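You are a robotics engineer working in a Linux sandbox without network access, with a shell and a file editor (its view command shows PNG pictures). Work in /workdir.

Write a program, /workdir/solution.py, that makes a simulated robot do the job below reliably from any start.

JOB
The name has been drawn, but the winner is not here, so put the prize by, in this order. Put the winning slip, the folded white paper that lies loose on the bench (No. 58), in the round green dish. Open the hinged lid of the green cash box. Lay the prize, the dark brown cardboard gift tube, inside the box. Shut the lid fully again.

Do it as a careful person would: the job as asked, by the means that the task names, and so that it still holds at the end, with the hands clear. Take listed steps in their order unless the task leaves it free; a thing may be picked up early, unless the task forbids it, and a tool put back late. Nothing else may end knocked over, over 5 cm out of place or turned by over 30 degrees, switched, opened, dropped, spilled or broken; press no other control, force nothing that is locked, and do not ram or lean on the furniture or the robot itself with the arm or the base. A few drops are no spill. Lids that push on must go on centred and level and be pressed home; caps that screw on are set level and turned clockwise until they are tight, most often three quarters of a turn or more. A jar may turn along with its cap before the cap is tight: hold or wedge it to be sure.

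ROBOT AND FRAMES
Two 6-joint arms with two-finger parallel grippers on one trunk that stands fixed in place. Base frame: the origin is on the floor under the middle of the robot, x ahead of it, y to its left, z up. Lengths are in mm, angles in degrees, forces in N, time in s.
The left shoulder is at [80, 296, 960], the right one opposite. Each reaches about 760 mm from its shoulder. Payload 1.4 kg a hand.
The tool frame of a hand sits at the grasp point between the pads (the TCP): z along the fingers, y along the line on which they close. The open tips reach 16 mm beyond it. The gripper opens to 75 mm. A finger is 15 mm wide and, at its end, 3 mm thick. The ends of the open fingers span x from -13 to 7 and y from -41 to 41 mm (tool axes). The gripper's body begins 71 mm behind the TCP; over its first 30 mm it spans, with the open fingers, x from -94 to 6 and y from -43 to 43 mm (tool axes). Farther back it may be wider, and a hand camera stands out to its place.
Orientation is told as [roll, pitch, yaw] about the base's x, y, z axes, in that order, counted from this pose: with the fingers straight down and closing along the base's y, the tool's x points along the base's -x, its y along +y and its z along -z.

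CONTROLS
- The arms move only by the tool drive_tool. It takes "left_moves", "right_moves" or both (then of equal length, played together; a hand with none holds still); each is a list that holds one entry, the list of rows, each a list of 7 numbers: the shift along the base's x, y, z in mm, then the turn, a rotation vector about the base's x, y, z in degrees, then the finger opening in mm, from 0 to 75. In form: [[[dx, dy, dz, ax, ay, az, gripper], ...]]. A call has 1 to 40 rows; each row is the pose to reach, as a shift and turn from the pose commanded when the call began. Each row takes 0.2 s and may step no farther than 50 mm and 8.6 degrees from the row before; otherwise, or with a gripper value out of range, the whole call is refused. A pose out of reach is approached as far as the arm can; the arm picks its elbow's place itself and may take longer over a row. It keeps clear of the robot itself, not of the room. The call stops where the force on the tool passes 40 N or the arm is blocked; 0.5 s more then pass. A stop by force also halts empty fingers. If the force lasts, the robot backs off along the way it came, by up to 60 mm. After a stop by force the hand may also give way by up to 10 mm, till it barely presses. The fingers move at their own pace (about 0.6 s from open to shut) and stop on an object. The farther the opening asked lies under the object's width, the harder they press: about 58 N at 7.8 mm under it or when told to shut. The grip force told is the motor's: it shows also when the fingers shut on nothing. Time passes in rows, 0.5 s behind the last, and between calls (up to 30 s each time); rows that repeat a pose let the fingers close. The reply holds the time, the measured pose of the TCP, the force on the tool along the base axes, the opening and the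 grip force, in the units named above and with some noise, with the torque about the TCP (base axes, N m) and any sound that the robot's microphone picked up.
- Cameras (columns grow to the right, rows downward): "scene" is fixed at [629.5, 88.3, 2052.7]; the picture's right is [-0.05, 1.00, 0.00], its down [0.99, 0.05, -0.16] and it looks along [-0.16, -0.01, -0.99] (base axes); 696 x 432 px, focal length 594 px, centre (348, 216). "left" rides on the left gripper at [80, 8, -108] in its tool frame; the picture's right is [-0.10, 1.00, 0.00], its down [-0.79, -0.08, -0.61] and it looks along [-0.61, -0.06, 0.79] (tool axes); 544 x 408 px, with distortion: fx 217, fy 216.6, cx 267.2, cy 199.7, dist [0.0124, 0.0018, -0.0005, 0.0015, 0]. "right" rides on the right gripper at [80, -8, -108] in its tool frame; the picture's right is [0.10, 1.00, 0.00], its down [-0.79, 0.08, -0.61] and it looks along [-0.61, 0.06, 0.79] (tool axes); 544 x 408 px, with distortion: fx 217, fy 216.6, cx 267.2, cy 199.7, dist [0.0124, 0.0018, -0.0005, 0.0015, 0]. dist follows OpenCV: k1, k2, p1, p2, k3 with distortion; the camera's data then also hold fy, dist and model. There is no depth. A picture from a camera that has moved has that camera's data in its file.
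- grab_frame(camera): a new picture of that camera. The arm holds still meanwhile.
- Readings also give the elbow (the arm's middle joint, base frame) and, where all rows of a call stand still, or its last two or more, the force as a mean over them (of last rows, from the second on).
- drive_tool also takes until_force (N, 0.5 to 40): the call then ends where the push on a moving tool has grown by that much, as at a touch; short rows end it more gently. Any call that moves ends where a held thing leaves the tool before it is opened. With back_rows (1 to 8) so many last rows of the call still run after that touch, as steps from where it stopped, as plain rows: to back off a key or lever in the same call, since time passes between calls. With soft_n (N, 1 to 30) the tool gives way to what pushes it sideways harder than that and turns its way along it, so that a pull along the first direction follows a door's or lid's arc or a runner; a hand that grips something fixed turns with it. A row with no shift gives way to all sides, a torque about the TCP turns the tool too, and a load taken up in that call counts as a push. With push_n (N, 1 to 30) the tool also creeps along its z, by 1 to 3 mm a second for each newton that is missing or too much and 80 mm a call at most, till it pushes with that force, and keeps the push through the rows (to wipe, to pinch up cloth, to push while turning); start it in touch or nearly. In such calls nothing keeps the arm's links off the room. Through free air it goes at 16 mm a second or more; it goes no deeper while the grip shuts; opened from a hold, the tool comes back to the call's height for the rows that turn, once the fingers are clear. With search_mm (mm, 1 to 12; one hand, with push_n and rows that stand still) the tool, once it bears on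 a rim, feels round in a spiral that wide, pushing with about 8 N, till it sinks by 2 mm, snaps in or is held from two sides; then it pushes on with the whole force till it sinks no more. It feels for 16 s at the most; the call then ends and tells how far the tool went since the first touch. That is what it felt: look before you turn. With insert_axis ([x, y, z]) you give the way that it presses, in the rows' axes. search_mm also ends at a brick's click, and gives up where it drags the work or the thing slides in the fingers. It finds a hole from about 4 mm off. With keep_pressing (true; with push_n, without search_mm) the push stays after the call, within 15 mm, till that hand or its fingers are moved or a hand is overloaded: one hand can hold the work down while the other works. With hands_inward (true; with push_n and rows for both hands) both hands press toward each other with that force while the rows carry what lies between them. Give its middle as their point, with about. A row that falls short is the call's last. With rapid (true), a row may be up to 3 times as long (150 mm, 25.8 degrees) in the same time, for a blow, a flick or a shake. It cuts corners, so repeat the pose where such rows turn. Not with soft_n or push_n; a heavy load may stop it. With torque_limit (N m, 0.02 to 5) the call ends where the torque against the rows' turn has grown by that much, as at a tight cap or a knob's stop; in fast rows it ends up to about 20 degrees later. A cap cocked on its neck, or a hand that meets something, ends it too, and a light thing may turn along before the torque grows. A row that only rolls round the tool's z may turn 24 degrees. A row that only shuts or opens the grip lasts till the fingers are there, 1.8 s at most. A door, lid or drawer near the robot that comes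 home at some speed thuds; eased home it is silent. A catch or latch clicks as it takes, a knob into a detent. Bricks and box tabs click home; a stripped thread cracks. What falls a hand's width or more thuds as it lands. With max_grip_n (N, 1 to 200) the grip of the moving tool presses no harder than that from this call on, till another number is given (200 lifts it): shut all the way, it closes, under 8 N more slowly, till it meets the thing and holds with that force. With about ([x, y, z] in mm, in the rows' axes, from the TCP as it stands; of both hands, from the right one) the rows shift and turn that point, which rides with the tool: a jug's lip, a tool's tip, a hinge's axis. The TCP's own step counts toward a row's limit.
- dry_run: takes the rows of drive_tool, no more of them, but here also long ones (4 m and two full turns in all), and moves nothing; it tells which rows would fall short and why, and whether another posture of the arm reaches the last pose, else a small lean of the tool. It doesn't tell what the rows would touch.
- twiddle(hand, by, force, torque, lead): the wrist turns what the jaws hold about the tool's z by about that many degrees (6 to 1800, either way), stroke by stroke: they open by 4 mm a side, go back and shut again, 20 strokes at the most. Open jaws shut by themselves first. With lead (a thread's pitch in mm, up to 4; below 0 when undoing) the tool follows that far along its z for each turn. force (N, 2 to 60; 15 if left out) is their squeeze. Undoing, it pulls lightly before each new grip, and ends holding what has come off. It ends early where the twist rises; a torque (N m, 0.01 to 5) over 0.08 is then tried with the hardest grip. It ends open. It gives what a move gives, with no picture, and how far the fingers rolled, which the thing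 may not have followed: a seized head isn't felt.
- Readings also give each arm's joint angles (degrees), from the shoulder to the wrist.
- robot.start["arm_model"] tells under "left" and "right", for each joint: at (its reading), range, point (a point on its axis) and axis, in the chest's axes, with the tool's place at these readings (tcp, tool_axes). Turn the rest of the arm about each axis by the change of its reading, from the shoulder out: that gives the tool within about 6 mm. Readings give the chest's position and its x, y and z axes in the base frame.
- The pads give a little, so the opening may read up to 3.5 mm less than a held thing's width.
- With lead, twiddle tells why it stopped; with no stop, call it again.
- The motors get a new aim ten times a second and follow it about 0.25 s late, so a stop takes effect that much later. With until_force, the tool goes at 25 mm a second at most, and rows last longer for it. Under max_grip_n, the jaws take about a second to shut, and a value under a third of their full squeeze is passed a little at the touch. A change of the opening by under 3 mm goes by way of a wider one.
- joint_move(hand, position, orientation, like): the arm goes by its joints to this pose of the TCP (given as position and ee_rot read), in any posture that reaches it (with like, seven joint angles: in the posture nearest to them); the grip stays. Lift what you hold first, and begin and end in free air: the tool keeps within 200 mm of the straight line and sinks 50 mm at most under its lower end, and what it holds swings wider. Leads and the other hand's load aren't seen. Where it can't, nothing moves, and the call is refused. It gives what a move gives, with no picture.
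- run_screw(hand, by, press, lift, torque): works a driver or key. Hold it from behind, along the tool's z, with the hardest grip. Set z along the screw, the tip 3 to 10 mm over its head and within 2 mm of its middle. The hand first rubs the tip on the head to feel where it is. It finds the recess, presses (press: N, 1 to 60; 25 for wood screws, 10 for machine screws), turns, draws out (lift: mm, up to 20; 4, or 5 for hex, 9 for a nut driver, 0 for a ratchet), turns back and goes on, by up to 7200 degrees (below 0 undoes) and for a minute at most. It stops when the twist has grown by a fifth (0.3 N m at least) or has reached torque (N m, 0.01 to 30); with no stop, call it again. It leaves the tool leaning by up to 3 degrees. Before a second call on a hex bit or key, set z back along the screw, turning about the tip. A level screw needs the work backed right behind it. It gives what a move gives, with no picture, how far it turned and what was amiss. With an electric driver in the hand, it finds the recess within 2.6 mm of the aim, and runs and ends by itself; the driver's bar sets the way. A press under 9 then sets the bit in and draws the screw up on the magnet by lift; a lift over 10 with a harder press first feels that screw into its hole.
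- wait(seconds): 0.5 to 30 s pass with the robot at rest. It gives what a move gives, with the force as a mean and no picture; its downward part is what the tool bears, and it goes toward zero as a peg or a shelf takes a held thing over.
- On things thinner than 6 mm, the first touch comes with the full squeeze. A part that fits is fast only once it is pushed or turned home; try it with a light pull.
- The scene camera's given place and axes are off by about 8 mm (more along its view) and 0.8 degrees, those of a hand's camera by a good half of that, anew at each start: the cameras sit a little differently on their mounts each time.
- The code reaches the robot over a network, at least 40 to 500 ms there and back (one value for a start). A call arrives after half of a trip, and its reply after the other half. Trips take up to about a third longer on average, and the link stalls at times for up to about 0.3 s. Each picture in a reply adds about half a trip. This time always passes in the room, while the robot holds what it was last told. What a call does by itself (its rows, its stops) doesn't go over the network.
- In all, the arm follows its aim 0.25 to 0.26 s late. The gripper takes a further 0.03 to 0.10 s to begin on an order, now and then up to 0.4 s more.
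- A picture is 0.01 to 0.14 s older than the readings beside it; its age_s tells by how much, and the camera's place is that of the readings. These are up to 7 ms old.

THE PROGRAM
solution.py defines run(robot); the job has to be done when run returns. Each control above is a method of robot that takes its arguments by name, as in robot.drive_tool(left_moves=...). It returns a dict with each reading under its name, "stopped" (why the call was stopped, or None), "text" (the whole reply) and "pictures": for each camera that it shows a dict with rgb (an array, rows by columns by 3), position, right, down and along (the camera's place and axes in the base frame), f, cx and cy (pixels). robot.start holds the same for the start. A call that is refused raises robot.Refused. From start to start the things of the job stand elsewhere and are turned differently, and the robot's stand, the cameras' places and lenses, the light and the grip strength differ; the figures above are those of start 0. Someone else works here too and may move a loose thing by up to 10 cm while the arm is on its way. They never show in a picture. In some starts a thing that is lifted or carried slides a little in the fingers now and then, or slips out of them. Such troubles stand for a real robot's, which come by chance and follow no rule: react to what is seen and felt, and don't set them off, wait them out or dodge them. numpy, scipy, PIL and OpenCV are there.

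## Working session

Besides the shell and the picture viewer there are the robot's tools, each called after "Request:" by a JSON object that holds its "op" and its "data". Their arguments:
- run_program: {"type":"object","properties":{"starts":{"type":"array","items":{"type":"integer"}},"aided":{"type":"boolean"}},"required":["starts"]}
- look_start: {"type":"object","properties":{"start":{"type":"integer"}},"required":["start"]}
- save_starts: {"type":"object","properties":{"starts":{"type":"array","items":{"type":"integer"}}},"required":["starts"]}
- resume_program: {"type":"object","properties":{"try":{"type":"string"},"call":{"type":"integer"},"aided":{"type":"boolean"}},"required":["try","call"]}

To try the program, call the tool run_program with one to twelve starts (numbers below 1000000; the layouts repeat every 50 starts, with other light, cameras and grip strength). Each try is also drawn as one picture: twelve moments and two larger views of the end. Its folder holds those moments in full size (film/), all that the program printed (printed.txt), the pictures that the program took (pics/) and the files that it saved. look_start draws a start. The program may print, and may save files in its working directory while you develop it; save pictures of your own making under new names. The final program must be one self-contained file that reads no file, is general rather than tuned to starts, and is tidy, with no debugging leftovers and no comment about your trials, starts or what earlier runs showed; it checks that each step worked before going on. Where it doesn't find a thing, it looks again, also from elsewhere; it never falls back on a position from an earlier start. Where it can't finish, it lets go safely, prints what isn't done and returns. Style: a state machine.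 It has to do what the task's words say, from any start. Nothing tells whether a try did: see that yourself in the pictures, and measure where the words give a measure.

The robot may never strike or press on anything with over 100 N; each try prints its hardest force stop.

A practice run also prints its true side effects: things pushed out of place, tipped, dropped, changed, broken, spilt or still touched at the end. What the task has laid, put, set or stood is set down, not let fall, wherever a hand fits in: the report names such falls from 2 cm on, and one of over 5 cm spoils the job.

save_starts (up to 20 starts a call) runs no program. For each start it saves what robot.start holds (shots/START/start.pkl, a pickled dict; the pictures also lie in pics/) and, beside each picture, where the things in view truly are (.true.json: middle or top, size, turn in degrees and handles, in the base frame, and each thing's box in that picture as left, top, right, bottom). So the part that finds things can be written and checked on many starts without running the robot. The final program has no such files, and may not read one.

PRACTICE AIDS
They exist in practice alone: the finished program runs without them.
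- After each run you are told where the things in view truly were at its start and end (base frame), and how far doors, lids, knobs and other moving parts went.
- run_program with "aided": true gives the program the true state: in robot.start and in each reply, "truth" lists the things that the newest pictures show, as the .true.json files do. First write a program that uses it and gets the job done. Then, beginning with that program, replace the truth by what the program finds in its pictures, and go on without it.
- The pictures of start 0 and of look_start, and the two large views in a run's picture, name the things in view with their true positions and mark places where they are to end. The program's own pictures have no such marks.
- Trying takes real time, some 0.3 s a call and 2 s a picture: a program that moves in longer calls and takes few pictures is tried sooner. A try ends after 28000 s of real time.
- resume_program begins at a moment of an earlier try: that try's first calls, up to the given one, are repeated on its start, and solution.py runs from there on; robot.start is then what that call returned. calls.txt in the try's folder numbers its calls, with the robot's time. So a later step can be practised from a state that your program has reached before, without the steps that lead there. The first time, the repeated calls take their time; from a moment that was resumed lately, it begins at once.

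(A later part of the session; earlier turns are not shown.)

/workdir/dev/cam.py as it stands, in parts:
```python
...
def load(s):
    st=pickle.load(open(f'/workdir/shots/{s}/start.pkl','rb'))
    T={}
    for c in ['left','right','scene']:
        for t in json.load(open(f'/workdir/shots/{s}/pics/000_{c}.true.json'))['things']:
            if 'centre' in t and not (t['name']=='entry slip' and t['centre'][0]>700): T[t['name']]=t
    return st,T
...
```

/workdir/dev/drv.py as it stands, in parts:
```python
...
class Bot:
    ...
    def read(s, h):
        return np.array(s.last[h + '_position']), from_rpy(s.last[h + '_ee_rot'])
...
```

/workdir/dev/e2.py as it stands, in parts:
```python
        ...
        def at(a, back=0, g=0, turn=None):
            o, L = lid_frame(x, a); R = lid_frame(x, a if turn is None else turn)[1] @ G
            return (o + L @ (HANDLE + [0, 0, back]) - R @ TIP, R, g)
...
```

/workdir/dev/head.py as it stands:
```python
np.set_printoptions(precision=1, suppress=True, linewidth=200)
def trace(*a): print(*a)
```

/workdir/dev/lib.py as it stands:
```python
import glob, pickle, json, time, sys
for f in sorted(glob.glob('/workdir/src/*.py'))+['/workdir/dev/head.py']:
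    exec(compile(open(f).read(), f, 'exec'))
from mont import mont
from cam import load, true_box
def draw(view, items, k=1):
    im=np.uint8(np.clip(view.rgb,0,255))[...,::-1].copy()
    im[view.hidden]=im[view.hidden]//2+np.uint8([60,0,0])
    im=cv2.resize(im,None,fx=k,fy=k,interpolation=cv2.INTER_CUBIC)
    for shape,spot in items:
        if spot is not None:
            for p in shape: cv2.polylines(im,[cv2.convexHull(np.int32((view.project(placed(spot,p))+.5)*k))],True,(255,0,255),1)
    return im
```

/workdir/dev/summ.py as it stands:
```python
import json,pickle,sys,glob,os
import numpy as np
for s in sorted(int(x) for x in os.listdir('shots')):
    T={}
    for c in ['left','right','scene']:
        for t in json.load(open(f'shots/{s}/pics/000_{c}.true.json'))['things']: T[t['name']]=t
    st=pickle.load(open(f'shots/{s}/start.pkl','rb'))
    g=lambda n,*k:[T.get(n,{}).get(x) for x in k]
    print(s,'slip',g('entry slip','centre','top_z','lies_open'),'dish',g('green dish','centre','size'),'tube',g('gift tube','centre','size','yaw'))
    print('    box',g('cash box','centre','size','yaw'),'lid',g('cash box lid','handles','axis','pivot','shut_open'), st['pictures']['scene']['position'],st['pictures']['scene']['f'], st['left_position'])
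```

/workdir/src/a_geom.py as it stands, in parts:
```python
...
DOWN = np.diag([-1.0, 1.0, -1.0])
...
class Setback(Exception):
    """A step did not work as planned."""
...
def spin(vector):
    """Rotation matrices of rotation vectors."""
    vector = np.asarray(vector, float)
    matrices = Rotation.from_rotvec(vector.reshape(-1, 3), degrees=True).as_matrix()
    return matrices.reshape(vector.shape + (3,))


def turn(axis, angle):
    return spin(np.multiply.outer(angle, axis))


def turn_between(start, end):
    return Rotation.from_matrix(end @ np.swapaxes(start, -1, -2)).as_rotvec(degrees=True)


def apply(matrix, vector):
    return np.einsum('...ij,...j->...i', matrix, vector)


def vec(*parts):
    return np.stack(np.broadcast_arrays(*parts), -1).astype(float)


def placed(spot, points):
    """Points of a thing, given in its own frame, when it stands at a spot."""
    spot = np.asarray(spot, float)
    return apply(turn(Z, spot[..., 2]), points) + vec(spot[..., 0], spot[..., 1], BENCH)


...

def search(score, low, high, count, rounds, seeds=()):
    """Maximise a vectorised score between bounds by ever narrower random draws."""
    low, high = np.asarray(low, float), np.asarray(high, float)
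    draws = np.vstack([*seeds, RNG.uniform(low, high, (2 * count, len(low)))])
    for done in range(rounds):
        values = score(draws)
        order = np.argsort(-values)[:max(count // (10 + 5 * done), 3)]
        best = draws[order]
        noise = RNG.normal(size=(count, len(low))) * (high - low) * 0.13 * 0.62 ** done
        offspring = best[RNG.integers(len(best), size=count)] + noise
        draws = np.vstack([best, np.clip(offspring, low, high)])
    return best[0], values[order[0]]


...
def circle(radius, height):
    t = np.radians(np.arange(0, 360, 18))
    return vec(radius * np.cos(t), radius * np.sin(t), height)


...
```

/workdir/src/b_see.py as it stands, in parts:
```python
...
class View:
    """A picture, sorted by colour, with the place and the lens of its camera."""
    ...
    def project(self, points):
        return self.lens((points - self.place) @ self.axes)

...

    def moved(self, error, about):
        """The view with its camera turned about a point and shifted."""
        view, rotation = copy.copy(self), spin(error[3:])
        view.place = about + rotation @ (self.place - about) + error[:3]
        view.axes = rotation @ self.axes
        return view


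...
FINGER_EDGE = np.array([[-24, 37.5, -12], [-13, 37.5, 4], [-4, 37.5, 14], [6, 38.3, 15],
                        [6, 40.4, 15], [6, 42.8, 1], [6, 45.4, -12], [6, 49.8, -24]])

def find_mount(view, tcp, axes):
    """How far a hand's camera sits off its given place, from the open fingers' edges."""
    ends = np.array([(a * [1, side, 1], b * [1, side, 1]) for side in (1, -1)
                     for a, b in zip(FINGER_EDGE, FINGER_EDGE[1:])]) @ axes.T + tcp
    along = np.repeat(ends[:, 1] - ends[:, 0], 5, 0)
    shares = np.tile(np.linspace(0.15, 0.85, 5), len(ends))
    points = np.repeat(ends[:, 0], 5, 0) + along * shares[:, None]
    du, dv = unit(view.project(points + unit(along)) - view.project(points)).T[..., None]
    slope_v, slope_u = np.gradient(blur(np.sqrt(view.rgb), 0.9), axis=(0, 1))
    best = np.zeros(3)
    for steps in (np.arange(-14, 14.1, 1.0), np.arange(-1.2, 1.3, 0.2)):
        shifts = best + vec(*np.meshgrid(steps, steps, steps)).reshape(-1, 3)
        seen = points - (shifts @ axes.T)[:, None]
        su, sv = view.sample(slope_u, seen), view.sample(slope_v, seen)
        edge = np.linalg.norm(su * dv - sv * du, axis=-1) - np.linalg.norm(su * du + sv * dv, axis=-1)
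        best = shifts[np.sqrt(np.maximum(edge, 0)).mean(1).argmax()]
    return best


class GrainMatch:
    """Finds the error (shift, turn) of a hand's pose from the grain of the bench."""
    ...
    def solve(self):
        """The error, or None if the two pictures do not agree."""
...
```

```bash
cd /workdir && cat dev/t6.py dev/t7.py dev/t8.py dev/cam.py dev/mont.py; python dev/summ.py | head -60; cat shots/0/pics/000_scene.true.json | head -150
```

```text
import sys; sys.path.insert(0,'dev')
from plan0 import *
np.set_printoptions(precision=0,suppress=True,linewidth=200)
A=np.array([0,30,60,88,100]); PH=np.arange(-60,61,5); TH=np.arange(-45,81,5)
for s in range(50):
    st,T=load(s); c,a=true_box(T); x=[*c,a]; out=[]
    for h in('left','right'):
        best=(999,)
        for flip in(90,-90):
          for u in (-30,0,30):
            o,L=lid_frame(x,A); G=turns(UP,flip)@turns([0,1,0],-TH)@DOWN
            R=lid_frame(x,A[:,None]+PH)[1][:,:,None]@G
            p=(o+L@(HANDLE+[0,u,0]))[:,None,None]-R@TIP
            q,sp=ik(h,p,R); ok=slack(q,sp)>4
            for i in range(len(A)):
                k=ok[i].copy(); P,r=arm_balls(h,p[i][k],R[i][k],q[i][k],8)
                g=(box_gap(P,x,A[i])-r); ok[i][k]=(g[:,r>7].min(1)>4)
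            cost=np.where(ok,abs(PH)[None,:,None],99); ph=PH[cost.argmin(1)]; cost=cost.min(1)
            tot=cost[:4].max(0)+0.01*cost.sum(0); j=tot.argmin()
            if tot[j]<best[0]: best=(tot[j],flip,u,TH[j],np.where(cost[:,j]<99,ph[:,j],99))
        out.append(f'{h[0]} '+('-' if best[0]>98 else f'{best[1]} u{best[2]} th{best[3]} {best[4]}'))
    print(s,np.array(x),' | '.join(out))
import sys; sys.path.insert(0,'dev')
from plan0 import *
np.set_printoptions(precision=0,suppress=True,linewidth=200)
rng=np.random.default_rng(0)
TH=np.arange(-40,71,10); S=np.array([-50,-25,0])
def poses(c,yaw,th,ph,s):
    F=turns(UP,yaw); R=F@turns([1,0,0],ph)@turns([0,1,0],-th)@DOWN
    return c+F[...,0]*s[...,None]-R@[-2,0,5],R,F
def ev(h,p,R,x,a,op):
    q,sp=ik(h,p,R); sl=slack(q,sp); k=sl>3; g=np.full(len(p),-99.)
    P,r=arm_balls(h,p[k],R[k],q[k],op); d=box_gap(P,x,a)-r; g[k]=d.min(1) if k.any() else 0
    return g
for s in range(50):
    st,T=load(s); c,a=true_box(T); x=[*c,a]; out=[]
    tc=np.array(T['gift tube']['centre']); ty=T['gift tube']['yaw']
    for h in('left','right'):
        g=np.stack(np.meshgrid(TH,S,[0,180],np.arange(-30,31,10),indexing='ij'),-1).reshape(-1,4).astype(float)
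        p,R,F=poses(tc,ty+g[:,2],g[:,0],g[:,3],g[:,1]); p[:,2]+=10
        pick=ev(h,p,R,x,105,56).reshape(len(TH),len(S),-1); pk=pick.max(2)
        pk0=ev(h,p,R,x,0,56).max()
        n=500; N=n*len(TH)*len(S); dy=rng.uniform(-42,42,N); ey=np.radians(abs(dy))
        loc=np.stack([rng.uniform(-1,1,N)*np.maximum(70-81*np.sin(ey)-20*np.cos(ey),0),rng.uniform(-1,1,N)*(110-81*np.cos(ey)-20*np.sin(ey)),np.full(N,940)],1)
        ph=rng.uniform(-50,50,N)
        p,R,F=poses(place(x,loc),a+dy+rng.choice([90,-90],N),np.repeat(TH,n*len(S))*1.,ph,np.tile(np.repeat(S,n),len(TH))*1.)
        pl=ev(h,p,R,x,105,50).reshape(len(TH),len(S),-1); j=pl.argmax(2); pl=pl.max(2)
        both=np.minimum(pk,pl); i=np.unravel_index(both.argmax(),both.shape)
        out.append(f'{h[0]} pick0 {pk0:.0f} pick {pk.max():.0f} place {pl.max():.0f} both {both.max():.0f} th{TH[i[0]]} s{S[i[1]]} ph{ph.reshape(len(TH),len(S),-1)[i][j[i]]:.0f}')
    print(s,np.array(x),tc[:2],ty,' | '.join(out))
import sys; sys.path.insert(0,'dev')
import lib; from lib import *
R=[]
lib.trace=lambda *a:R.append(a)
for s in range(50):
    R.clear(); t=time.time()
    st,T=load(s); v=View(st['pictures']['scene']); c,a=true_box(T)
    b,_=find_box(v,None); off=b[:2]-c
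    v.hidden|=grown(v.outline(box_shape(0),b),3)
    ok=lambda p:T['entry slip']['centre'][0]+off[0]-95<p[0]<T['entry slip']['centre'][0]+345 and abs(p[1])<650
    d=find_dish(v,ok); tu=find_tube(v,ok)
    if d is not None: v.hidden|=v.outline(DISH,d)
    if tu is not None: v.hidden|=v.outline(TUBE,tu)
    sl=find_slip(v,ok)
    e=lambda x,n,y,per:None if x is None else np.r_[x[:2]-off-T[n]['centre'][:2],wrapped(x[2]-y,per)].round().astype(int).tolist()
    sc=lambda i:[x[0] for x in R[i][1]]
    print(s,round(wrapped(b[2]-a),1),round(abs(R[0][1]),2),'dish',e(d,'green dish',0,1),sc(1),'tube',e(tu,'gift tube',T['gift tube']['yaw'],180),sc(2),'slip',e(sl,'entry slip',-19,360),sc(3),round(time.time()-t,1))
from kin import *
import json
BENCH = 910.0
class View:
    """A picture with the place and the lens of its camera."""
    def __init__(self, pic):
        self.rgb = np.ascontiguousarray(pic['rgb'])
        self.p = np.array(pic['position'], float)
        self.R = Rot.from_matrix(np.array([pic['right'], pic['down'], pic['along']], float).T).as_matrix()
        self.f = np.array([pic['f'], pic.get('fy', pic['f'])], float)
        self.c = np.array([pic['cx'], pic['cy']], float) - 0.5
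        self.dist = np.array(pic.get('dist', np.zeros(5)), float)
        self.h, self.w = self.rgb.shape[:2]
    def warp(self, x, y):
        k1, k2, p1, p2, k3 = self.dist
        r = np.minimum(x * x + y * y, 9.0)
        g = r * (k1 + r * (k2 + r * k3))
        return np.stack([x * g + 2 * p1 * x * y + p2 * (r + 2 * x * x), y * g + p1 * (r + 2 * y * y) + 2 * p2 * x * y], -1)
    def lens(self, q):
        n = q[..., :2] / np.maximum(q[..., 2:], 1.0)
        return (n + self.warp(n[..., 0], n[..., 1])) * self.f + self.c
    def project(self, pts):
        return self.lens((np.asarray(pts, float) - self.p) @ self.R)
    def rays(self, px):
        seen = (np.asarray(px, float) - self.c) / self.f
        n = seen
        for _ in range(4):
            n = seen - self.warp(n[..., 0], n[..., 1])
        return np.concatenate([n, np.ones_like(n[..., :1])], -1) @ self.R.T
    def on_level(self, px, z):
        d = self.rays(px)
        return self.p + d * ((z - self.p[2]) / np.minimum(d[..., 2:], -1e-3))
    def sample(self, image, pts):
        uv = self.project(pts).astype(np.float32)
        return cv2.remap(image, uv[..., 0], uv[..., 1], cv2.INTER_LINEAR)
def load(s):
    st=pickle.load(open(f'/workdir/shots/{s}/start.pkl','rb'))
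    T={}
    for c in ['left','right','scene']:
        for t in json.load(open(f'/workdir/shots/{s}/pics/000_{c}.true.json'))['things']:
            if 'centre' in t and not (t['name']=='entry slip' and t['centre'][0]>700): T[t['name']]=t
    return st,T
def true_box(T):
    l=T['cash box lid']; v=np.array(l['handles'][0])-l['pivot']; v[2]=0; v=unit(v)
    c=np.array(l['pivot'])+86*v
    return c[:2],np.degrees(np.arctan2(v[1],v[0]))
import sys,cv2,numpy as np
def mont(files,out,cols=2,scale=1.0,labels=None):
    ims=[]
    for i,f in enumerate(files):
        im=cv2.imread(f) if isinstance(f,str) else f.copy()
        if scale!=1: im=cv2.resize(im,None,fx=scale,fy=scale,interpolation=cv2.INTER_AREA if scale<1 else cv2.INTER_CUBIC)
        lab=labels[i] if labels else (f[-28:] if isinstance(f,str) else str(i))
        cv2.putText(im,lab,(4,14),0,0.45,(0,255,255),1)
        ims.append(im)
    h=max(i.shape[0] for i in ims);w=max(i.shape[1] for i in ims)
    rows=(len(ims)+cols-1)//cols
    M=np.zeros((rows*h,cols*w,3),np.uint8)
    for k,i in enumerate(ims): M[k//cols*h:k//cols*h+i.shape[0],k%cols*w:k%cols*w+i.shape[1]]=i
    cv2.imwrite(out,M)
if __name__=='__main__':
    mont(sys.argv[4:],sys.argv[1],int(sys.argv[2]),float(sys.argv[3]))
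0 slip [[432.0, -30.0, 918.0], 939.0, 0.61] dish [[510.0, -120.0, 922.0], [132.0, 129.0, 24.0]] tube [[449.0, 440.0, 930.0], [163.0, 40.0, 40.0], -30.0]
    box [[587.0, 185.0, 936.0], [250.0, 168.0, 53.0], -128.0] lid [[[519.0, 239.0, 970.0]], [0.62, 0.78, 0.0], [654.0, 132.0, 964.0], [0.0, 105.0]] [ 629.5   88.3 2052.7] 593.5 [299.4, 246.1, 884.0]
1 slip [[482.0, -130.0, 918.0], 939.0, 0.61] dish [[519.0, -227.0, 922.0], [132.0, 129.0, 24.0]] tube [[476.0, 335.0, 930.0], [163.0, 40.0, 40.0], 96.0]
    box [[583.0, 63.0, 936.0], [250.0, 168.0, 53.0], -88.0] lid [[[496.0, 60.0, 970.0]], [-0.04, 1.0, 0.0], [669.0, 66.0, 964.0], [0.0, 105.0]] [ 387.1  -60.  2031.6] 469.0 [305.8, 300.4, 885.7]
2 slip [[432.0, -30.0, 918.0], 939.0, 0.61] dish [[510.0, -120.0, 922.0], [132.0, 129.0, 24.0]] tube [[494.0, 336.0, 930.0], [163.0, 40.0, 40.0], 175.0]
    box [[486.0, 135.0, 936.0], [250.0, 168.0, 53.0], -5.0] lid [[[479.0, 48.0, 970.0]], [-1.0, 0.08, 0.0], [493.0, 221.0, 964.0], [0.0, 105.0]] [ 264.1  248.8 1965.5] 593.5 [290.3, 378.1, 886.1]
3 slip [[432.0, -80.0, 918.0], 939.0, 0.61] dish [[489.0, -192.0, 922.0], [132.0, 129.0, 24.0]] tube [[414.0, 404.0, 930.0], [163.0, 40.0, 40.0], 37.0]
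    box [[519.0, 55.0, 936.0], [250.0, 168.0, 53.0], 10.0] lid [[[534.0, -31.0, 970.0]], [-0.98, -0.18, 0.0], [504.0, 140.0, 964.0], [0.0, 105.0]] [ 229.    17.3 1997.1] 593.5 [299.0, 246.3, 885.9]
4 slip [[482.0, -80.0, 918.0], 939.0, 0.61] dish [[510.0, -189.0, 922.0], [132.0, 129.0, 24.0]] tube [[459.0, 343.0, 930.0], [163.0, 40.0, 40.0], -100.0]
    box [[563.0, 103.0, 936.0], [250.0, 168.0, 53.0], -92.0] lid [[[476.0, 106.0, 970.0]], [0.03, 1.0, 0.0], [649.0, 100.0, 964.0], [0.0, 105.0]] [ 438.4  -21.4 2036.3] 417.6 [304.0, 300.6, 886.3]
5 slip [[432.0, -80.0, 918.0], 939.0, 0.61] dish [[453.0, -174.0, 922.0], [132.0, 129.0, 24.0]] tube [[506.0, 335.0, 930.0], [163.0, 40.0, 40.0], 176.0]
    box [[616.0, 159.0, 936.0], [250.0, 168.0, 53.0], -95.0] lid [[[529.0, 167.0, 970.0]], [0.09, 1.0, 0.0], [702.0, 151.0, 964.0], [0.0, 105.0]] [ 639.7  -38.1 2035.4] 593.5 [298.7, 243.7, 885.2]
6 slip [[382.0, -30.0, 918.0], 939.0, 0.61] dish [[475.0, -97.0, 922.0], [132.0, 129.0, 24.0]] tube [[399.0, 373.0, 930.0], [163.0, 40.0, 40.0], -4.0]
    box [[584.0, 166.0, 936.0], [250.0, 168.0, 53.0], 22.0] lid [[[616.0, 85.0, 970.0]], [-0.93, -0.37, 0.0], [552.0, 246.0, 964.0], [0.0, 105.0]] [ 532.6  295.4 2034.6] 584.2 [305.9, 302.4, 1032.9]
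7 slip [[382.0, -30.0, 918.0], 939.0, 0.61] dish [[402.0, -143.0, 922.0], [132.0, 129.0, 24.0]] tube [[410.0, 427.0, 930.0], [163.0, 40.0, 40.0], -41.0]
    box [[555.0, 155.0, 936.0], [250.0, 168.0, 53.0], -1.0] lid [[[554.0, 68.0, 970.0]], [-1.0, 0.01, 0.0], [556.0, 241.0, 964.0], [0.0, 105.0]] [ 531.1   35.7 2110.3] 593.5 [305.4, 302.4, 1032.5]
8 slip [[382.0, -30.0, 918.0], 939.0, 0.61] dish [[458.0, -140.0, 922.0], [132.0, 129.0, 24.0]] tube [[417.0, 373.0, 930.0], [163.0, 40.0, 40.0], 148.0]
    box [[542.0, 171.0, 936.0], [250.0, 168.0, 53.0], 88.0] lid [[[629.0, 168.0, 970.0]], [-0.04, -1.0, 0.0], [456.0, 174.0, 964.0], [0.0, 105.0]] [ 292.3 -234.1 2057.9] 593.5 [305.8, 302.8, 1032.9]
9 slip [[432.0, -180.0, 918.0], 939.0, 0.61] dish [[510.0, -270.0, 922.0], [132.0, 129.0, 24.0]] tube [[391.0, 144.0, 930.0], [163.0, 40.0, 40.0], -66.0]
    box [[605.0, 68.0, 936.0], [250.0, 168.0, 53.0], 170.0] lid [[[620.0, 154.0, 970.0]], [0.99, -0.17, 0.0], [590.0, -17.0, 964.0], [0.0, 105.0]] [ 574.2 -307.1 1992.8] 551.1 [292.1, 377.4, 884.6]
10 slip [[432.0, -30.0, 918.0], 939.0, 0.61] dish [[500.0, -145.0, 922.0], [132.0, 129.0, 24.0]] tube [[497.0, 393.0, 930.0], [163.0, 40.0, 40.0], -147.0]
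    box [[637.0, 194.0, 936.0], [250.0, 168.0, 53.0], -6.0] lid [[[628.0, 108.0, 970.0]], [-0.99, 0.11, 0.0], [646.0, 279.0, 964.0], [0.0, 105.0]] [ 218.   152.8 2006. ] 593.5 [298.7, 246.6, 886.1]
11 slip [[432.0, -130.0, 918.0], 939.0, 0.61] dish [[499.0, -247.0, 922.0], [132.0, 129.0, 24.0]] tube [[453.0, 329.0, 930.0], [163.0, 40.0, 40.0], 108.0]
    box [[570.0, 86.0, 936.0], [250.0, 168.0, 53.0], -111.0] lid [[[489.0, 117.0, 970.0]], [0.35, 0.94, 0.0], [651.0, 56.0, 964.0], [0.0, 105.0]] [ 552.1  127.5 1996.1] 593.5 [303.1, 245.6, 886.9]
12 slip [[432.0, -80.0, 918.0], 939.0, 0.61] dish [[467.0, -175.0, 922.0], [132.0, 129.0, 24.0]] tube [[497.0, 387.0, 930.0], [163.0, 40.0, 40.0], 153.0]
    box [[574.0, 127.0, 936.0], [250.0, 168.0, 53.0], 9.0] lid [[[587.0, 41.0, 970.0]], [-0.99, -0.15, 0.0], [561.0, 212.0, 964.0], [0.0, 105.0]] [ 515.9  366.9 1986.3] 471.5 [302.6, 300.2, 888.7]
13 slip [[432.0, -130.0, 918.0], 939.0, 0.61] dish [[445.0, -227.0, 922.0], [132.0, 129.0, 24.0]] tube [[457.0, 254.0, 930.0], [163.0, 40.0, 40.0], -168.0]
    box [[534.0, 43.0, 936.0], [250.0, 168.0, 53.0], 59.0] lid [[[608.0, -2.0, 970.0]], [-0.52, -0.86, 0.0], [460.0, 88.0, 964.0], [0.0, 105.0]] [ 447.9 -119.4 2035. ] 559.0 [294.0, 376.3, 884.8]
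14 slip [[382.0, -30.0, 918.0], 939.0, 0.61] dish [[460.0, -120.0, 922.0], [132.0, 129.0, 24.0]] tube [[413.0, 422.0, 930.0], [163.0, 40.0, 40.0], 14.0]
    box [[518.0, 228.0, 936.0], [250.0, 168.0, 53.0], -87.0] lid [[[431.0, 224.0, 970.0]], [-0.05, 1.0, 0.0], [604.0, 232.0, 964.0], [0.0, 105.0]] [ 379.6 -383.4 2022.6] 568.9 [305.4, 301.9, 1032.6]
15 slip [[482.0, -130.0, 918.0], 939.0, 0.61] dish [[560.0, -220.0, 922.0], [132.0, 129.0, 24.0]] tube [[502.0, 326.0, 930.0], [163.0, 40.0, 40.0], 32.0]
    box [[535.0, 131.0, 936.0], [250.0, 168.0, 53.0], -11.0] lid [[[519.0, 45.0, 970.0]], [-0.98, 0.18, 0.0], [551.0, 216.0, 964.0], [0.0, 105.0]] [ 601.   323.3 1973.1] 525.8 [307.2, 303.1, 885.1]
16 slip [[482.0, -80.0, 918.0], 939.0, 0.61] dish [[576.0, -132.0, 922.0], [132.0, 129.0, 24.0]] tube [[421.0, 204.0, 930.0], [163.0, 40.0, 40.0], 96.0]
    box [[559.0, 260.0, 936.0], [250.0, 168.0, 53.0], 87.0] lid [[[646.0, 256.0, 970.0]], [-0.04, -1.0, 0.0], [473.0, 264.0, 964.0], [0.0, 105.0]] [ 181.7 -177.2 1949.3] 423.2 [300.0, 245.9, 885.5]
17 slip [[432.0, 20.0, 918.0], 939.0, 0.61] dish [[446.0, -81.0, 922.0], [132.0, 129.0, 24.0]] tube [[491.0, 440.0, 930.0], [163.0, 40.0, 40.0], -155.0]
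    box [[668.0, 212.0, 936.0], [250.0, 168.0, 53.0], 85.0] lid [[[755.0, 205.0, 970.0]], [-0.08, -1.0, 0.0], [582.0, 219.0, 964.0], [0.0, 105.0]] [ 534.1   53.1 2052.7] 554.5 [299.4, 244.1, 884.8]
18 slip [[432.0, -80.0, 918.0], 939.0, 0.61] dish [[483.0, -185.0, 922.0], [132.0, 129.0, 24.0]] tube [[367.0, 238.0, 930.0], [163.0, 40.0, 40.0], -93.0]
    box [[527.0, 172.0, 936.0], [250.0, 168.0, 53.0], 90.0] lid [[[614.0, 171.0, 970.0]], [-0.01, -1.0, 0.0], [441.0, 173.0, 964.0], [0.0, 105.0]] [ 145.9  -75.7 1971.8] 504.5 [238.3, 461.3, 1034.4]
19 slip [[382.0, -30.0, 918.0], 939.0, 0.61] dish [[438.0, -138.0, 922.0], [132.0, 129.0, 24.0]] tube [[372.0, 463.0, 930.0], [163.0, 40.0, 40.0], -126.0]
    box [[542.0, 171.0, 936.0], [250.0, 168.0, 53.0], 85.0] lid [[[629.0, 163.0, 970.0]], [-0.09, -1.0, 0.0], [456.0, 179.0, 964.0], [0.0, 105.0]] [ 689.6 -212.4 2065.2] 593.5 [305.5, 298.6, 1033.5]
20 slip [[432.0, -80.0, 918.0], 939.0, 0.61] dish [[502.0, -196.0, 922.0], [132.0, 129.0, 24.0]] tube [[412.0, 378.0, 930.0], [163.0, 40.0, 40.0], 78.0]
    box [None, None, None] lid [[[601.0, 66.0, 970.0]], [-0.99, -0.1, 0.0], [583.0, 239.0, 964.0], [0.0, 105.0]] [ 252.   250.2 1993.8] 499.5 [236.4, 463.3, 1034.5]
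21 slip [[382.0, -130.0, 918.0], 939.0, 0.61] dish [[432.0, -245.0, 922.0], [132.0, 129.0, 24.0]] tube [[376.0, 269.0, 930.0], [163.0, 40.0, 40.0], -13.0]
    box [[589.0, 44.0, 936.0], [250.0, 168.0, 53.0], -7.0] lid [[[579.0, -42.0, 970.0]], [-0.99, 0.12, 0.0], [599.0, 129.0, 964.0], [0.0, 105.0]] [ 316.   -89.9 2044.4] 449.5 [305.7, 297.7, 1033.4]
22 slip [[432.0, -80.0, 918.0], 939.0, 0.61] dish [[406.0, -197.0, 922.0], [132.0, 129.0, 24.0]] tube [[457.0, 409.0, 930.0], [163.0, 40.0, 40.0], -18.0]
    box [[577.0, 116.0, 936.0], [250.0, 168.0, 53.0], 118.0] lid [[[654.0, 156.0, 970.0]], [0.46, -0.89, 0.0], [501.0, 76.0, 964.0], [0.0, 105.0]] [ 260.7   56.9 2065.8] 554.7 [302.9, 246.2, 886.1]
23 slip [[482.0, -80.0, 918.0], 939.0, 0.61] dish [[573.0, -160.0, 922.0], [132.0, 129.0, 24.0]] tube [[521.0, 416.0, 930.0], [163.0, 40.0, 40.0], -43.0]
    box [[510.0, 80.0, 936.0], [250.0, 168.0, 53.0], -10.0] lid [[[494.0, -6.0, 970.0]], [-0.98, 0.18, 0.0], [525.0, 165.0, 964.0], [0.0, 105.0]] [ 398.1  -85.2 2044.9] 558.4 [306.3, 298.1, 884.2]
24 slip [[432.0, -80.0, 918.0], 939.0, 0.61] dish [[510.0, -170.0, 922.0], [132.0, 129.0, 24.0]] tube [[418.0, 390.0, 930.0], [163.0, 40.0, 40.0], -136.0]
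    box [[604.0, 74.0, 936.0], [250.0, 168.0, 53.0], 172.0] lid [[[617.0, 160.0, 970.0]], [0.99, -0.15, 0.0], [591.0, -11.0, 964.0], [0.0, 105.0]] [ 290.6  418.9 1972.6] 429.1 [298.5, 244.0, 885.1]
25 slip [[482.0, -30.0, 918.0], 939.0, 0.61] dish [[565.0, -131.0, 922.0], [132.0, 129.0, 24.0]] tube [[540.0, 417.0, 930.0], [163.0, 40.0, 40.0], 86.0]
    box [[521.0, 121.0, 936.0], [250.0, 168.0, 53.0], 7.0] lid [[[531.0, 35.0, 970.0]], [-0.99, -0.11, 0.0], [511.0, 206.0, 964.0], [0.0, 105.0]] [ 183.1  116.3 2030.9] 593.5 [302.7, 299.9, 890.7]
26 slip [[382.0, -30.0, 918.0], 939.0, 0.61] dish [[427.0, -131.0, 922.0], [132.0, 129.0, 24.0]] tube [[345.0, 400.0, 930.0], [163.0, 40.0, 40.0], 88.0]
    box [[528.0, 188.0, 936.0], [250.0, 168.0, 53.0], 71.0] lid [[[611.0, 160.0, 970.0]], [-0.32, -0.95, 0.0], [446.0, 215.0, 964.0], [0.0, 105.0]] [ 788.2   12.3 2030.5] 588.3 [302.8, 302.3, 1032.9]
27 slip [[432.0, -280.0, 918.0], 939.0, 0.61] dish [[466.0, -398.0, 922.0], [132.0, 129.0, 24.0]] tube [[489.0, 171.0, 930.0], [163.0, 40.0, 40.0], 21.0]
    box [[673.0, -75.0, 936.0], [250.0, 168.0, 53.0], 85.0] lid [[[760.0, -83.0, 970.0]], [-0.09, -1.0, 0.0], [587.0, -67.0, 964.0], [0.0, 105.0]] [ 591.9  -86.9 2045. ] 514.1 [298.4, 246.5, 885.3]
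28 slip [[382.0, -130.0, 918.0], 939.0, 0.61] dish [[369.0, -232.0, 922.0], [132.0, 129.0, 24.0]] tube [[479.0, 296.0, 930.0], [163.0, 40.0, 40.0], 8.0]
    box [[574.0, 132.0, 936.0], [250.0, 168.0, 53.0], 171.0] lid [[[588.0, 218.0, 970.0]], [0.99, -0.16, 0.0], [560.0, 47.0, 964.0], [0.0, 105.0]] [ 709.    45.  1976.4] 500.0 [313.2, 300.5, 1033.1]
29 slip [[382.0, -130.0, 918.0], 939.0, 0.61] dish [[394.0, -232.0, 922.0], [132.0, 129.0, 24.0]] tube [[453.0, 346.0, 930.0], [163.0, 40.0, 40.0], -82.0]
    box [[589.0, 70.0, 936.0], [250.0, 168.0, 53.0], 13.0] lid [[[609.0, -15.0, 970.0]], [-0.97, -0.23, 0.0], [569.0, 154.0, 964.0], [0.0, 105.0]] [ 765.   96. 2017.] 548.1 [305.7, 300.3, 1032.9]
{"time_s": 0.0, "things": [{"name": "entry slip", "centre": [432.0, -30.0, 918.0], "corners": [[453.0, -23.0, 910.0], [417.0, -11.0, 910.0], [408.0, -35.0, 910.0], [444.0, -48.0, 910.0]], "top_z": 939.0, "own_corners": [[408.0, -35.0, 910.0], [420.0, -40.0, 939.0], [429.0, -15.0, 939.0], [417.0, -11.0, 910.0]], "lies_open": 0.61, "box": [281, 209, 300, 231]}, {"name": "green dish", "centre": [510.0, -120.0, 922.0], "size": [132.0, 129.0, 24.0], "yaw": -90.0, "tilt": 0, "foot_top_z": [910.0, 934.0], "box": [205, 223, 274, 292]}, {"name": "cash box lid", "centre": [585.0, 186.0, 986.0], "handles": [[519.0, 239.0, 970.0]], "moves": "turns", "axis": [0.62, 0.78, 0.0], "pivot": [654.0, 132.0, 964.0], "now": -0.0, "shut_open": [0.0, 105.0], "box": [320, 227, 480, 384]}, {"name": "gift tube", "centre": [449.0, 440.0, 930.0], "size": [163.0, 40.0, 40.0], "yaw": -30.0, "tilt": 0, "foot_top_z": [910.0, 950.0], "box": [501, 197, 562, 279]}, {"name": "narrow sheath", "centre": [505.0, -304.0, 919.0], "size": [141.0, 53.0, 19.0], "yaw": -99.0, "tilt": 0, "foot_top_z": [910.0, 929.0], "box": [107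, 232, 183, 270]}, {"name": "cash box", "centre": [587.0, 185.0, 936.0], "size": [250.0, 168.0, 53.0], "yaw": -128.0, "tilt": 0, "foot_top_z": [910.0, 963.0], "box": [331, 306, 408, 374]}, {"name": "yellow note", "centre": [596.0, -274.0, 919.0], "corners": [[631.0, -322.0, 910.0], [622.0, -222.0, 910.0], [561.0, -228.0, 910.0], [570.0, -327.0, 910.0]], "top_z": 933.0, "own_corners": [[561.0, -228.0, 910.0], [570.0, -327.0, 910.0], [631.0, -322.0, 910.0], [622.0, -222.0, 910.0]], "lies_open": 0.94, "box": [128, 282, 184, 317]}, {"name": "short sheath", "centre": [653.0, -299.0, 918.0], "size": [186.0, 40.0, 16.0], "yaw": 99.0, "tilt": 0, "foot_top_z": [910.0, 926.0], "box": [93, 313, 192, 341]}, {"name": "yellow note", "centre": [646.0, -126.0, 910.0], "corners": [[693.0, -81.0, 911.0], [618.0, -68.0, 910.0], [600.0, -171.0, 910.0], [674.0, -184.0, 910.0]], "top_z": 911.0, "own_corners": [[618.0, -68.0, 910.0], [600.0, -171.0, 910.0], [674.0, -184.0, 910.0], [693.0, -81.0, 911.0]], "lies_open": 1.0, "box": [202, 304, 265, 355]}, {"name": "yellow note", "centre": [450.0, 600.0, 910.0], "corners": [[497.0, 555.0, 910.0], [478.0, 658.0, 910.0], [404.0, 645.0, 910.0], [422.0, 542.0, 910.0]], "top_z": 910.0, "own_corners": [[404.0, 645.0, 910.0], [422.0, 542.0, 910.0], [497.0, 555.0, 910.0], [478.0, 658.0, 910.0]], "lies_open": 1.0, "box": [580, 221, 641, 266]}, {"name": "curved sheath", "centre": [474.0, -580.0, 926.0], "size": [326.0, 126.0, 33.0], "yaw": -79.0, "tilt": 0, "foot_top_z": [910.0, 943.0], "box": [0, 213, 94, 249]}]}Exception ignored on flushing sys.stdout:
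BrokenPipeError: [Errno 32] Broken pipe
```

View /workdir/start0/pics/000_scene.png

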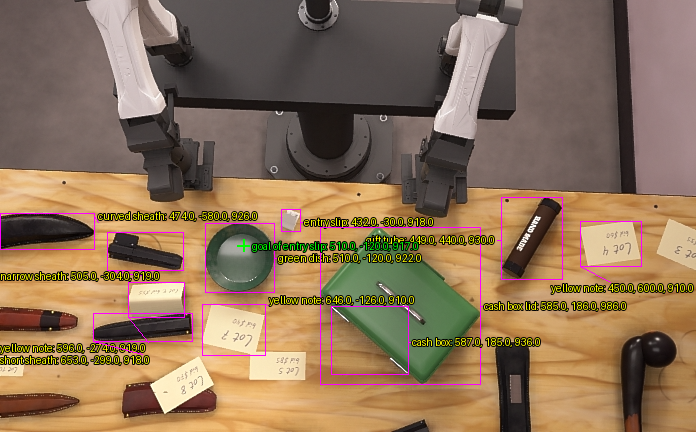

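```bash
cd /workdir && python - <<'EOF'
import re
s=open('src/a_geom.py').read()
s=s.replace('''def search(score''','''class Pose:
    """Positions with their axes, any number of them at once."""

    def __init__(self, at, axes):
        shape = np.broadcast_shapes(at.shape[:-1], axes.shape[:-2])
        self.at, self.axes = np.broadcast_to(at, shape + (3,)), np.broadcast_to(axes, shape + (3, 3))

    @classmethod
    def of(cls, spot):
        return cls(placed(spot, np.zeros(3)), turn(Z, spot[..., 2]))

    def __getitem__(self, index):
        return Pose(self.at[index], self.axes[index])

    def shifted(self, offset):
        return Pose(self.at + apply(self.axes, offset), self.axes)

    def turned(self, axis, angle):
        return Pose(self.at, self.axes @ turn(axis, angle))

    def raised(self, height):
        return Pose(self.at + vec(0, 0, height), self.axes)

    def outward(self, points):
        return self.at[..., None, :] + points @ np.swapaxes(self.axes, -1, -2)

    def inward(self, points):
        return (points - self.at[..., None, :]) @ self.axes


def search(score''')
open('src/a_geom.py','w').write(s)
s=open('src/b_see.py').read()
s=s.replace('''    def moved(self, error''','''    def hide(self, centres, radii):
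        """Mark what lies behind these balls as unseen."""
        depths = (centres - self.place) @ self.axes[:, 2]
        mask = np.uint8(self.hidden)
        for (u, v), radius, depth in zip(self.project(centres), radii, depths):
            if depth > 55:
                cv2.circle(mask, (round(u), round(v)), round(self.focus[0] * radius / depth), 1, -1)
        self.hidden = mask > 0

    def moved(self, error''')
s=s.replace("def find_mount(view, tcp, axes):","def find_mount(view, tool):")
s=s.replace('''    ends = np.array([(a * [1, side, 1], b * [1, side, 1]) for side in (1, -1)
                     for a, b in zip(FINGER_EDGE, FINGER_EDGE[1:])]) @ axes.T + tcp''','''    ends = tool.outward(np.array([(a * [1, side, 1], b * [1, side, 1]) for side in (1, -1)
                                  for a, b in zip(FINGER_EDGE, FINGER_EDGE[1:])]))''')
s=s.replace("(shifts @ axes.T)","(shifts @ tool.axes.T)")
open('src/b_see.py','w').write(s)
EOF
cat > src/c_arm.py <<'EOF'


# ---------------------------------------------------------------- the arms

# The joints are counted as azimuth, upper arm's rise, elbow, wrist, swing and roll.
LOWEST = np.array([-110.0, -28, 15, -74, -88, -118])
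HIGHEST = np.array([110.0, 150, 151, 102, 88, 118])
UPPER_ARM, FOREARM, WRIST_LINK = 264.0, 252.3, 74.0
WRIST = np.array([-44.0, 0.0, -166.5])
PAD = np.array([1.0, 0.0, 9.0])
FINGER = [(13, -3, 1.5), (4, -12, 2.5), (-6, -19, 3.5), (-16, -26, 4.5),
          (-27, -35, 6.5), (-39, -46, 8), (-52, -61, 10), (-65, -82, 11.5)]
GRIPPER = ([(x, y, -86, 16) for x in (-9, -32, -56, -79) for y in (-30, 0, 30)]
           + [(-44, 0, z, 31) for z in (-115, -140, -165)] + [(-80, 0, -112, 18)]
           + [(x, 0, -110, 12) for x in (0, 20, 40, 60)] + [(84, 0, -113, 22)])
NO_LOAD = np.zeros((0, 4))


def ahead(azimuth, rise):
    azimuth, rise = np.radians(azimuth), np.radians(rise)
    return vec(np.cos(azimuth) * np.cos(rise), np.sin(azimuth) * np.cos(rise), np.sin(rise))


def slack(joints):
    return np.minimum(joints - LOWEST, HIGHEST - joints).min(-1)


class Hand:
    """An arm with its gripper and camera. Its poses are true ones, not those it reads."""

    def __init__(self, robot, name):
        self.robot, self.name, self.reply = robot, name, robot.start
        self.side = 1 if name == 'left' else -1
        self.root = vec(60, 300 * self.side, 960)
        self.error, self.doubt = np.zeros(6), (14, 14, 5, 3, 3, 3)
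        self.opening, self.load, self.gain = 75.0, NO_LOAD, None
        self.mount = find_mount(View(robot.start['pictures'][name]), self.pose)

    def reading(self, what):
        return np.array(self.reply[f'{self.name}_{what}'], float)

    @property
    def pose(self):
        axes = Rotation.from_euler('xyz', self.reading('ee_rot'), degrees=True).as_matrix() @ DOWN
        return self.corrected(self.reading('position'), axes)

    def corrected(self, at, axes):
        return Pose(at + self.error[:3], spin(self.error[3:]) @ axes)

    def pose_at(self, joints):
        azimuth, upper, elbow, wrist, swing, roll = np.moveaxis(joints, -1, 0)
        pitch = upper - elbow - wrist
        links = ((20, 0), (UPPER_ARM, upper), (FOREARM, upper - elbow), (WRIST_LINK, pitch))
        centre = self.root + sum(length * ahead(azimuth, rise) for length, rise in links)
        axes = turn(Z, azimuth) @ turn(Y, -pitch - 90) @ turn(X, swing) @ DOWN @ turn(Z, roll)
        return self.corrected(centre - axes @ WRIST, axes)

    def joints(self, pose):
        """The joints that reach a pose. Out of reach, the elbow's angle is below zero."""
        axes = spin(-self.error[3:]) @ pose.axes
        x, y, z = np.moveaxis(pose.at - self.error[:3] + axes @ WRIST - self.root, -1, 0)
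        azimuth = np.arctan2(y, x)
        axes = turn(Z, -np.degrees(azimuth)) @ axes
        pitch = np.arctan2(axes[..., 2, 2], axes[..., 0, 2])
        out, up = np.hypot(x, y) - 20 - WRIST_LINK * np.cos(pitch), z - WRIST_LINK * np.sin(pitch)
        stretch = (out ** 2 + up ** 2 - UPPER_ARM ** 2 - FOREARM ** 2) / (2 * UPPER_ARM * FOREARM)
        elbow = np.arccos(np.clip(stretch, -1, 1)) - np.maximum(stretch - 1, 0)
        upper = np.arctan2(up, out) + np.angle(UPPER_ARM + FOREARM * np.exp(1j * elbow))
        axes = turn(Y, np.degrees(pitch)) @ axes
        swing = np.arctan2(axes[..., 1, 2], axes[..., 0, 2])
        roll = np.arctan2(axes[..., 2, 1], -axes[..., 2, 0])
        return np.degrees(vec(azimuth, upper, elbow, upper - elbow - pitch, swing, roll))

    def balls(self, pose, opening):
        """Balls that fill hand, load and arm: centres, radii and which of them may touch."""
        fingers = [(x, side * (opening / 2 + radius), z, radius) for z, back, radius in FINGER
                   for x in np.linspace(6 - radius, back + radius, 2 + -back // 22) for side in (1, -1)]
        tool = np.vstack([self.load, fingers, GRIPPER])
        azimuth, upper, elbow, wrist = np.moveaxis(self.joints(pose), -1, 0)[:4]
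        link, motor = (ahead(azimuth, upper - elbow - wrist + more) for more in (0, 90))
        centre = pose.shifted(WRIST).at
        joint, forearm = centre - WRIST_LINK * link, ahead(azimuth, upper - elbow - 14)
        arm = [centre + 40 * motor, centre + 72 * motor, joint + 40 * motor + 25 * link]
        arm += [joint - back * forearm for back in range(0, 226, 45)]
        radii = np.r_[tool[:, 3], 33, 35, 30, 42, 38, 35, 35, 35, 35]
        tips = np.r_[[True] * len(self.load), tool[len(self.load):, 2] > -20, [False] * len(arm)]
        return np.concatenate([pose.outward(tool[:, :3]), np.stack(arm, -2)], -2), radii, tips > 0

    def follow(self, way, step=30.0, rest=1, **options):
        """Move through poses, by at most step a row, and rest for some rows."""
        poses = [self.pose]
        for goal in way:
            last = poses[-1]
            shift, rotation = goal.at - last.at, turn_between(last.axes, goal.axes)
            count = int(max(np.linalg.norm(shift) / step, np.linalg.norm(rotation) / 7)) + 1
            shares = np.arange(1, count + 1)[:, None] / count
            poses += Pose(last.at + shares * shift, spin(shares * rotation) @ last.axes)
        poses += poses[-1:] * rest
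        while len(poses) > 1:
            rows = []
            for pose in poses[1:41]:
                rotation = turn_between(poses[0].axes, pose.axes) @ spin(self.error[3:])
                if np.linalg.norm(rotation) > 170:
                    break
                rows.append(np.r_[pose.at - poses[0].at, rotation, self.opening].tolist())
            self.reply = self.robot.drive_tool(**{f'{self.name}_moves': [rows]}, **options)
            poses = poses[len(rows):]
            trace_move(self, poses[0], len(rows))  #DEV
            if self.reply['stopped']:
                raise Setback(f"the {self.name} arm stopped: {self.reply['stopped']}")
            if np.linalg.norm(self.pose.at - poses[0].at) > 45:
                raise Setback(f'the {self.name} arm fell short')

    def ease(self, way):
        """Move leg by leg, so that each leg makes up for what the soft joints lost."""
        for pose in way:
            self.follow([pose], step=10)

    def grip(self, opening, force=200):
        """Set the fingers; gives the opening at which they come to rest."""
        self.opening = opening
        self.follow([], rest=5, max_grip_n=force)
        return float(self.reading('opening'))

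    def swing(self, path):
        """Move along a fine path of joint angles."""
        poses = self.pose_at(path)
        shifts = np.linalg.norm(np.diff(poses.at, axis=0), axis=1)
        turns = np.linalg.norm(turn_between(poses.axes[:-1], poses.axes[1:]), axis=1)
        rows = np.r_[0, np.maximum(shifts / 32, turns / 6.3).cumsum()]
        self.follow(poses[np.searchsorted(rows, np.linspace(0, rows[-1], int(rows[-1]) + 2)[1:])], 45)

    def look(self, scene):
        """Take a picture and correct the hand's pose by it."""
        view = View(self.robot.grab_frame(camera=self.name)['pictures'][self.name], self.gain)
        view.place += spin(-self.error[3:]) @ self.pose.axes @ self.mount
        tcp = self.reading('position')
        believed = view.moved(self.error, tcp)
        centres, radii, _ = self.balls(self.pose, self.reading('opening'))
        believed.hide(centres, radii + 5)
        view.hidden = believed.hidden
        error = GrainMatch(view, scene, tcp, self.expected_error(), self.doubt).solve()
        if error is None:
            return believed
        self.error, self.doubt = error, (6, 6, 4, 2, 2, 2)
        return view.moved(error, tcp)

    def expected_error(self):
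        return self.error
EOF
sed -i 's/self.expected_error(), self.doubt/self.error, self.doubt/; /def expected_error/,$d' src/c_arm.py
sed -i -e :a -e '/^\n*$/{$d;N;ba' -e '}' src/c_arm.py
cat > dev/t9.py <<'EOF'
import sys; sys.path.insert(0,'dev')
import lib; from lib import *
np.set_printoptions(precision=1,suppress=True,linewidth=200)
class Fake:
    pass
for run in ('005_start2','006_start2'):
    log=pickle.load(open(f'runs/{run}/log.pkl','rb'))
    r=Fake(); r.start=log[0][1]; H={n:Hand(r,n) for n in('left','right')}; scene=View(r.start['pictures']['scene'])
    print([h.mount for h in H.values()])
    last=r.start
    for tag,rep in log[1:]:
        if tag=='go':
            for h in H.values(): h.reply=rep
        if tag in H:
            h=H[tag]; r.grab_frame=lambda camera:rep; t=time.time(); v=h.look(scene)
            q=h.joints(h.pose); p=h.pose_at(q)
            print(tag,h.pose.at,q,abs(p.at-h.pose.at).max().round(3),abs(p.axes-h.pose.axes).max().round(4),v.gain,round(time.time()-t,2))
EOF
python dev/t9.py
```

```text
[array([1. , 2.6, 5.4]), array([-1.8,  1.6,  1.8])]
   match [-12.8  14.    2.2   1.   -3.   -0.1] agreement 0.95 5664
left [ 452.7  169.5 1073.8] [-22.   75.   57.1  73.2  10.  -15.2] 0.0 0.0 [0.9 1.  1. ] 0.27
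   match [-12.3  15.1   2.    0.9  -3.1  -0.3] agreement 0.92 3424
left [ 474.7  154.2 1031.1] [-22.6  67.6  55.6  70.7   9.4 -16. ] 0.0 0.0 [1.  1.1 1.1] 0.22
left [ 469.   150.7 1008.3] [-23.   69.2  62.9  65.3   8.8 -16.8] 0.0 0.0 [0.9 1.  1. ] 0.07
left [ 467.9  153.5 1006.6] [-22.9  69.9  64.4  64.4   9.3 -16.7] 0.0 0.0 [1.  1.1 1.2] 0.07
   match [-12.9  13.2   1.    1.3  -3.1  -0.2] agreement 0.9 2364
left [ 468.4  160.5 1019. ] [-15.5  72.8  66.8  62.1  -7.  -19.3] 0.0 0.0 [1.  1.1 1.1] 0.22
   match [-13.1  14.5   1.5   1.2  -3.2  -0.2] agreement 0.91 2766
left [ 468.   160.5 1018.4] [-15.7  72.8  67.1  61.9  -6.7 -19.3] 0.0 0.0 [1.  1.1 1.1] 0.21
[array([1. , 2.6, 5.4]), array([-1.8,  1.6,  1.8])]
   match [-13.4  14.5   3.3   1.   -3.    0.1] agreement 0.88 3911
left [ 453.7  166.8 1072.5] [-23.5  83.5  72.5  57.1  13.  -14.6] 0.0 0.0 [0.9 1.  1. ] 0.23
   match [-14.6  13.4   2.7   1.2  -3.1   0.6] agreement 0.97 2570
left [ 470.3  188.9 1044.3] [ -3.1  83.9  87.2  37.9 -29.6 -29.4] 0.0 0.0 [1.  1.2 1.3] 0.21
   match [ -9.1   9.  -11.6  -3.4   3.    1.6] agreement 0.82 6180
right [ 318.4 -141.9 1063.6] [ 22.6  97.3  78.4  80.9  20.  -31.9] 0.0 0.0 [0.9 1.  1. ] 0.26
   match [-16.8  11.    3.6   1.6  -2.7   1.2] agreement 0.92 5639
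left [ 471.1  224.2 1059.8] [  8.1  82.8  93.3  25.2 -49.6 -42.2] 0.0 0.0 [1.  1.1 1.2] 0.27
   match [ -8.7  10.1 -13.   -3.5   2.8   1.6] agreement 0.82 6192
right [ 318.8 -140.7 1062.8] [ 22.5  97.4  78.5  80.8  20.1 -31.9] 0.0 0.0 [1.  1.  1.1] 0.29
   match [-17.9  12.    4.2   1.4  -2.6   1.3] agreement 0.84 7458
left [ 473.6  250.8 1059.8] [ 13.9  80.  101.9   2.1 -60.2 -60. ] 0.0 0.0 [1.  1.2 1.3] 0.29
   match [ -8.8  10.6 -13.2  -3.5   2.7   1.6] agreement 0.82 6210
right [ 318.9 -140.1 1063.3] [ 22.5  97.4  78.4  80.8  20.1 -32. ] 0.0 0.0 [1.  1.  1.1] 0.28
   match [-19.7  12.2   5.3   1.   -2.6   1.5] agreement 0.83 7058
left [ 472.5  274.  1054.5] [ 18.1  72.8 109.2 -30.2 -66.9 -86.2] 0.0 0.0 [1.2 1.4 1.6] 0.28
   match [ -8.6  10.5 -13.3  -3.5   2.7   1.6] agreement 0.82 6198
right [ 319.2 -140.  1063.7] [ 22.5  97.4  78.3  80.8  20.2 -32.1] 0.0 0.0 [1.  1.1 1.2] 0.28
```

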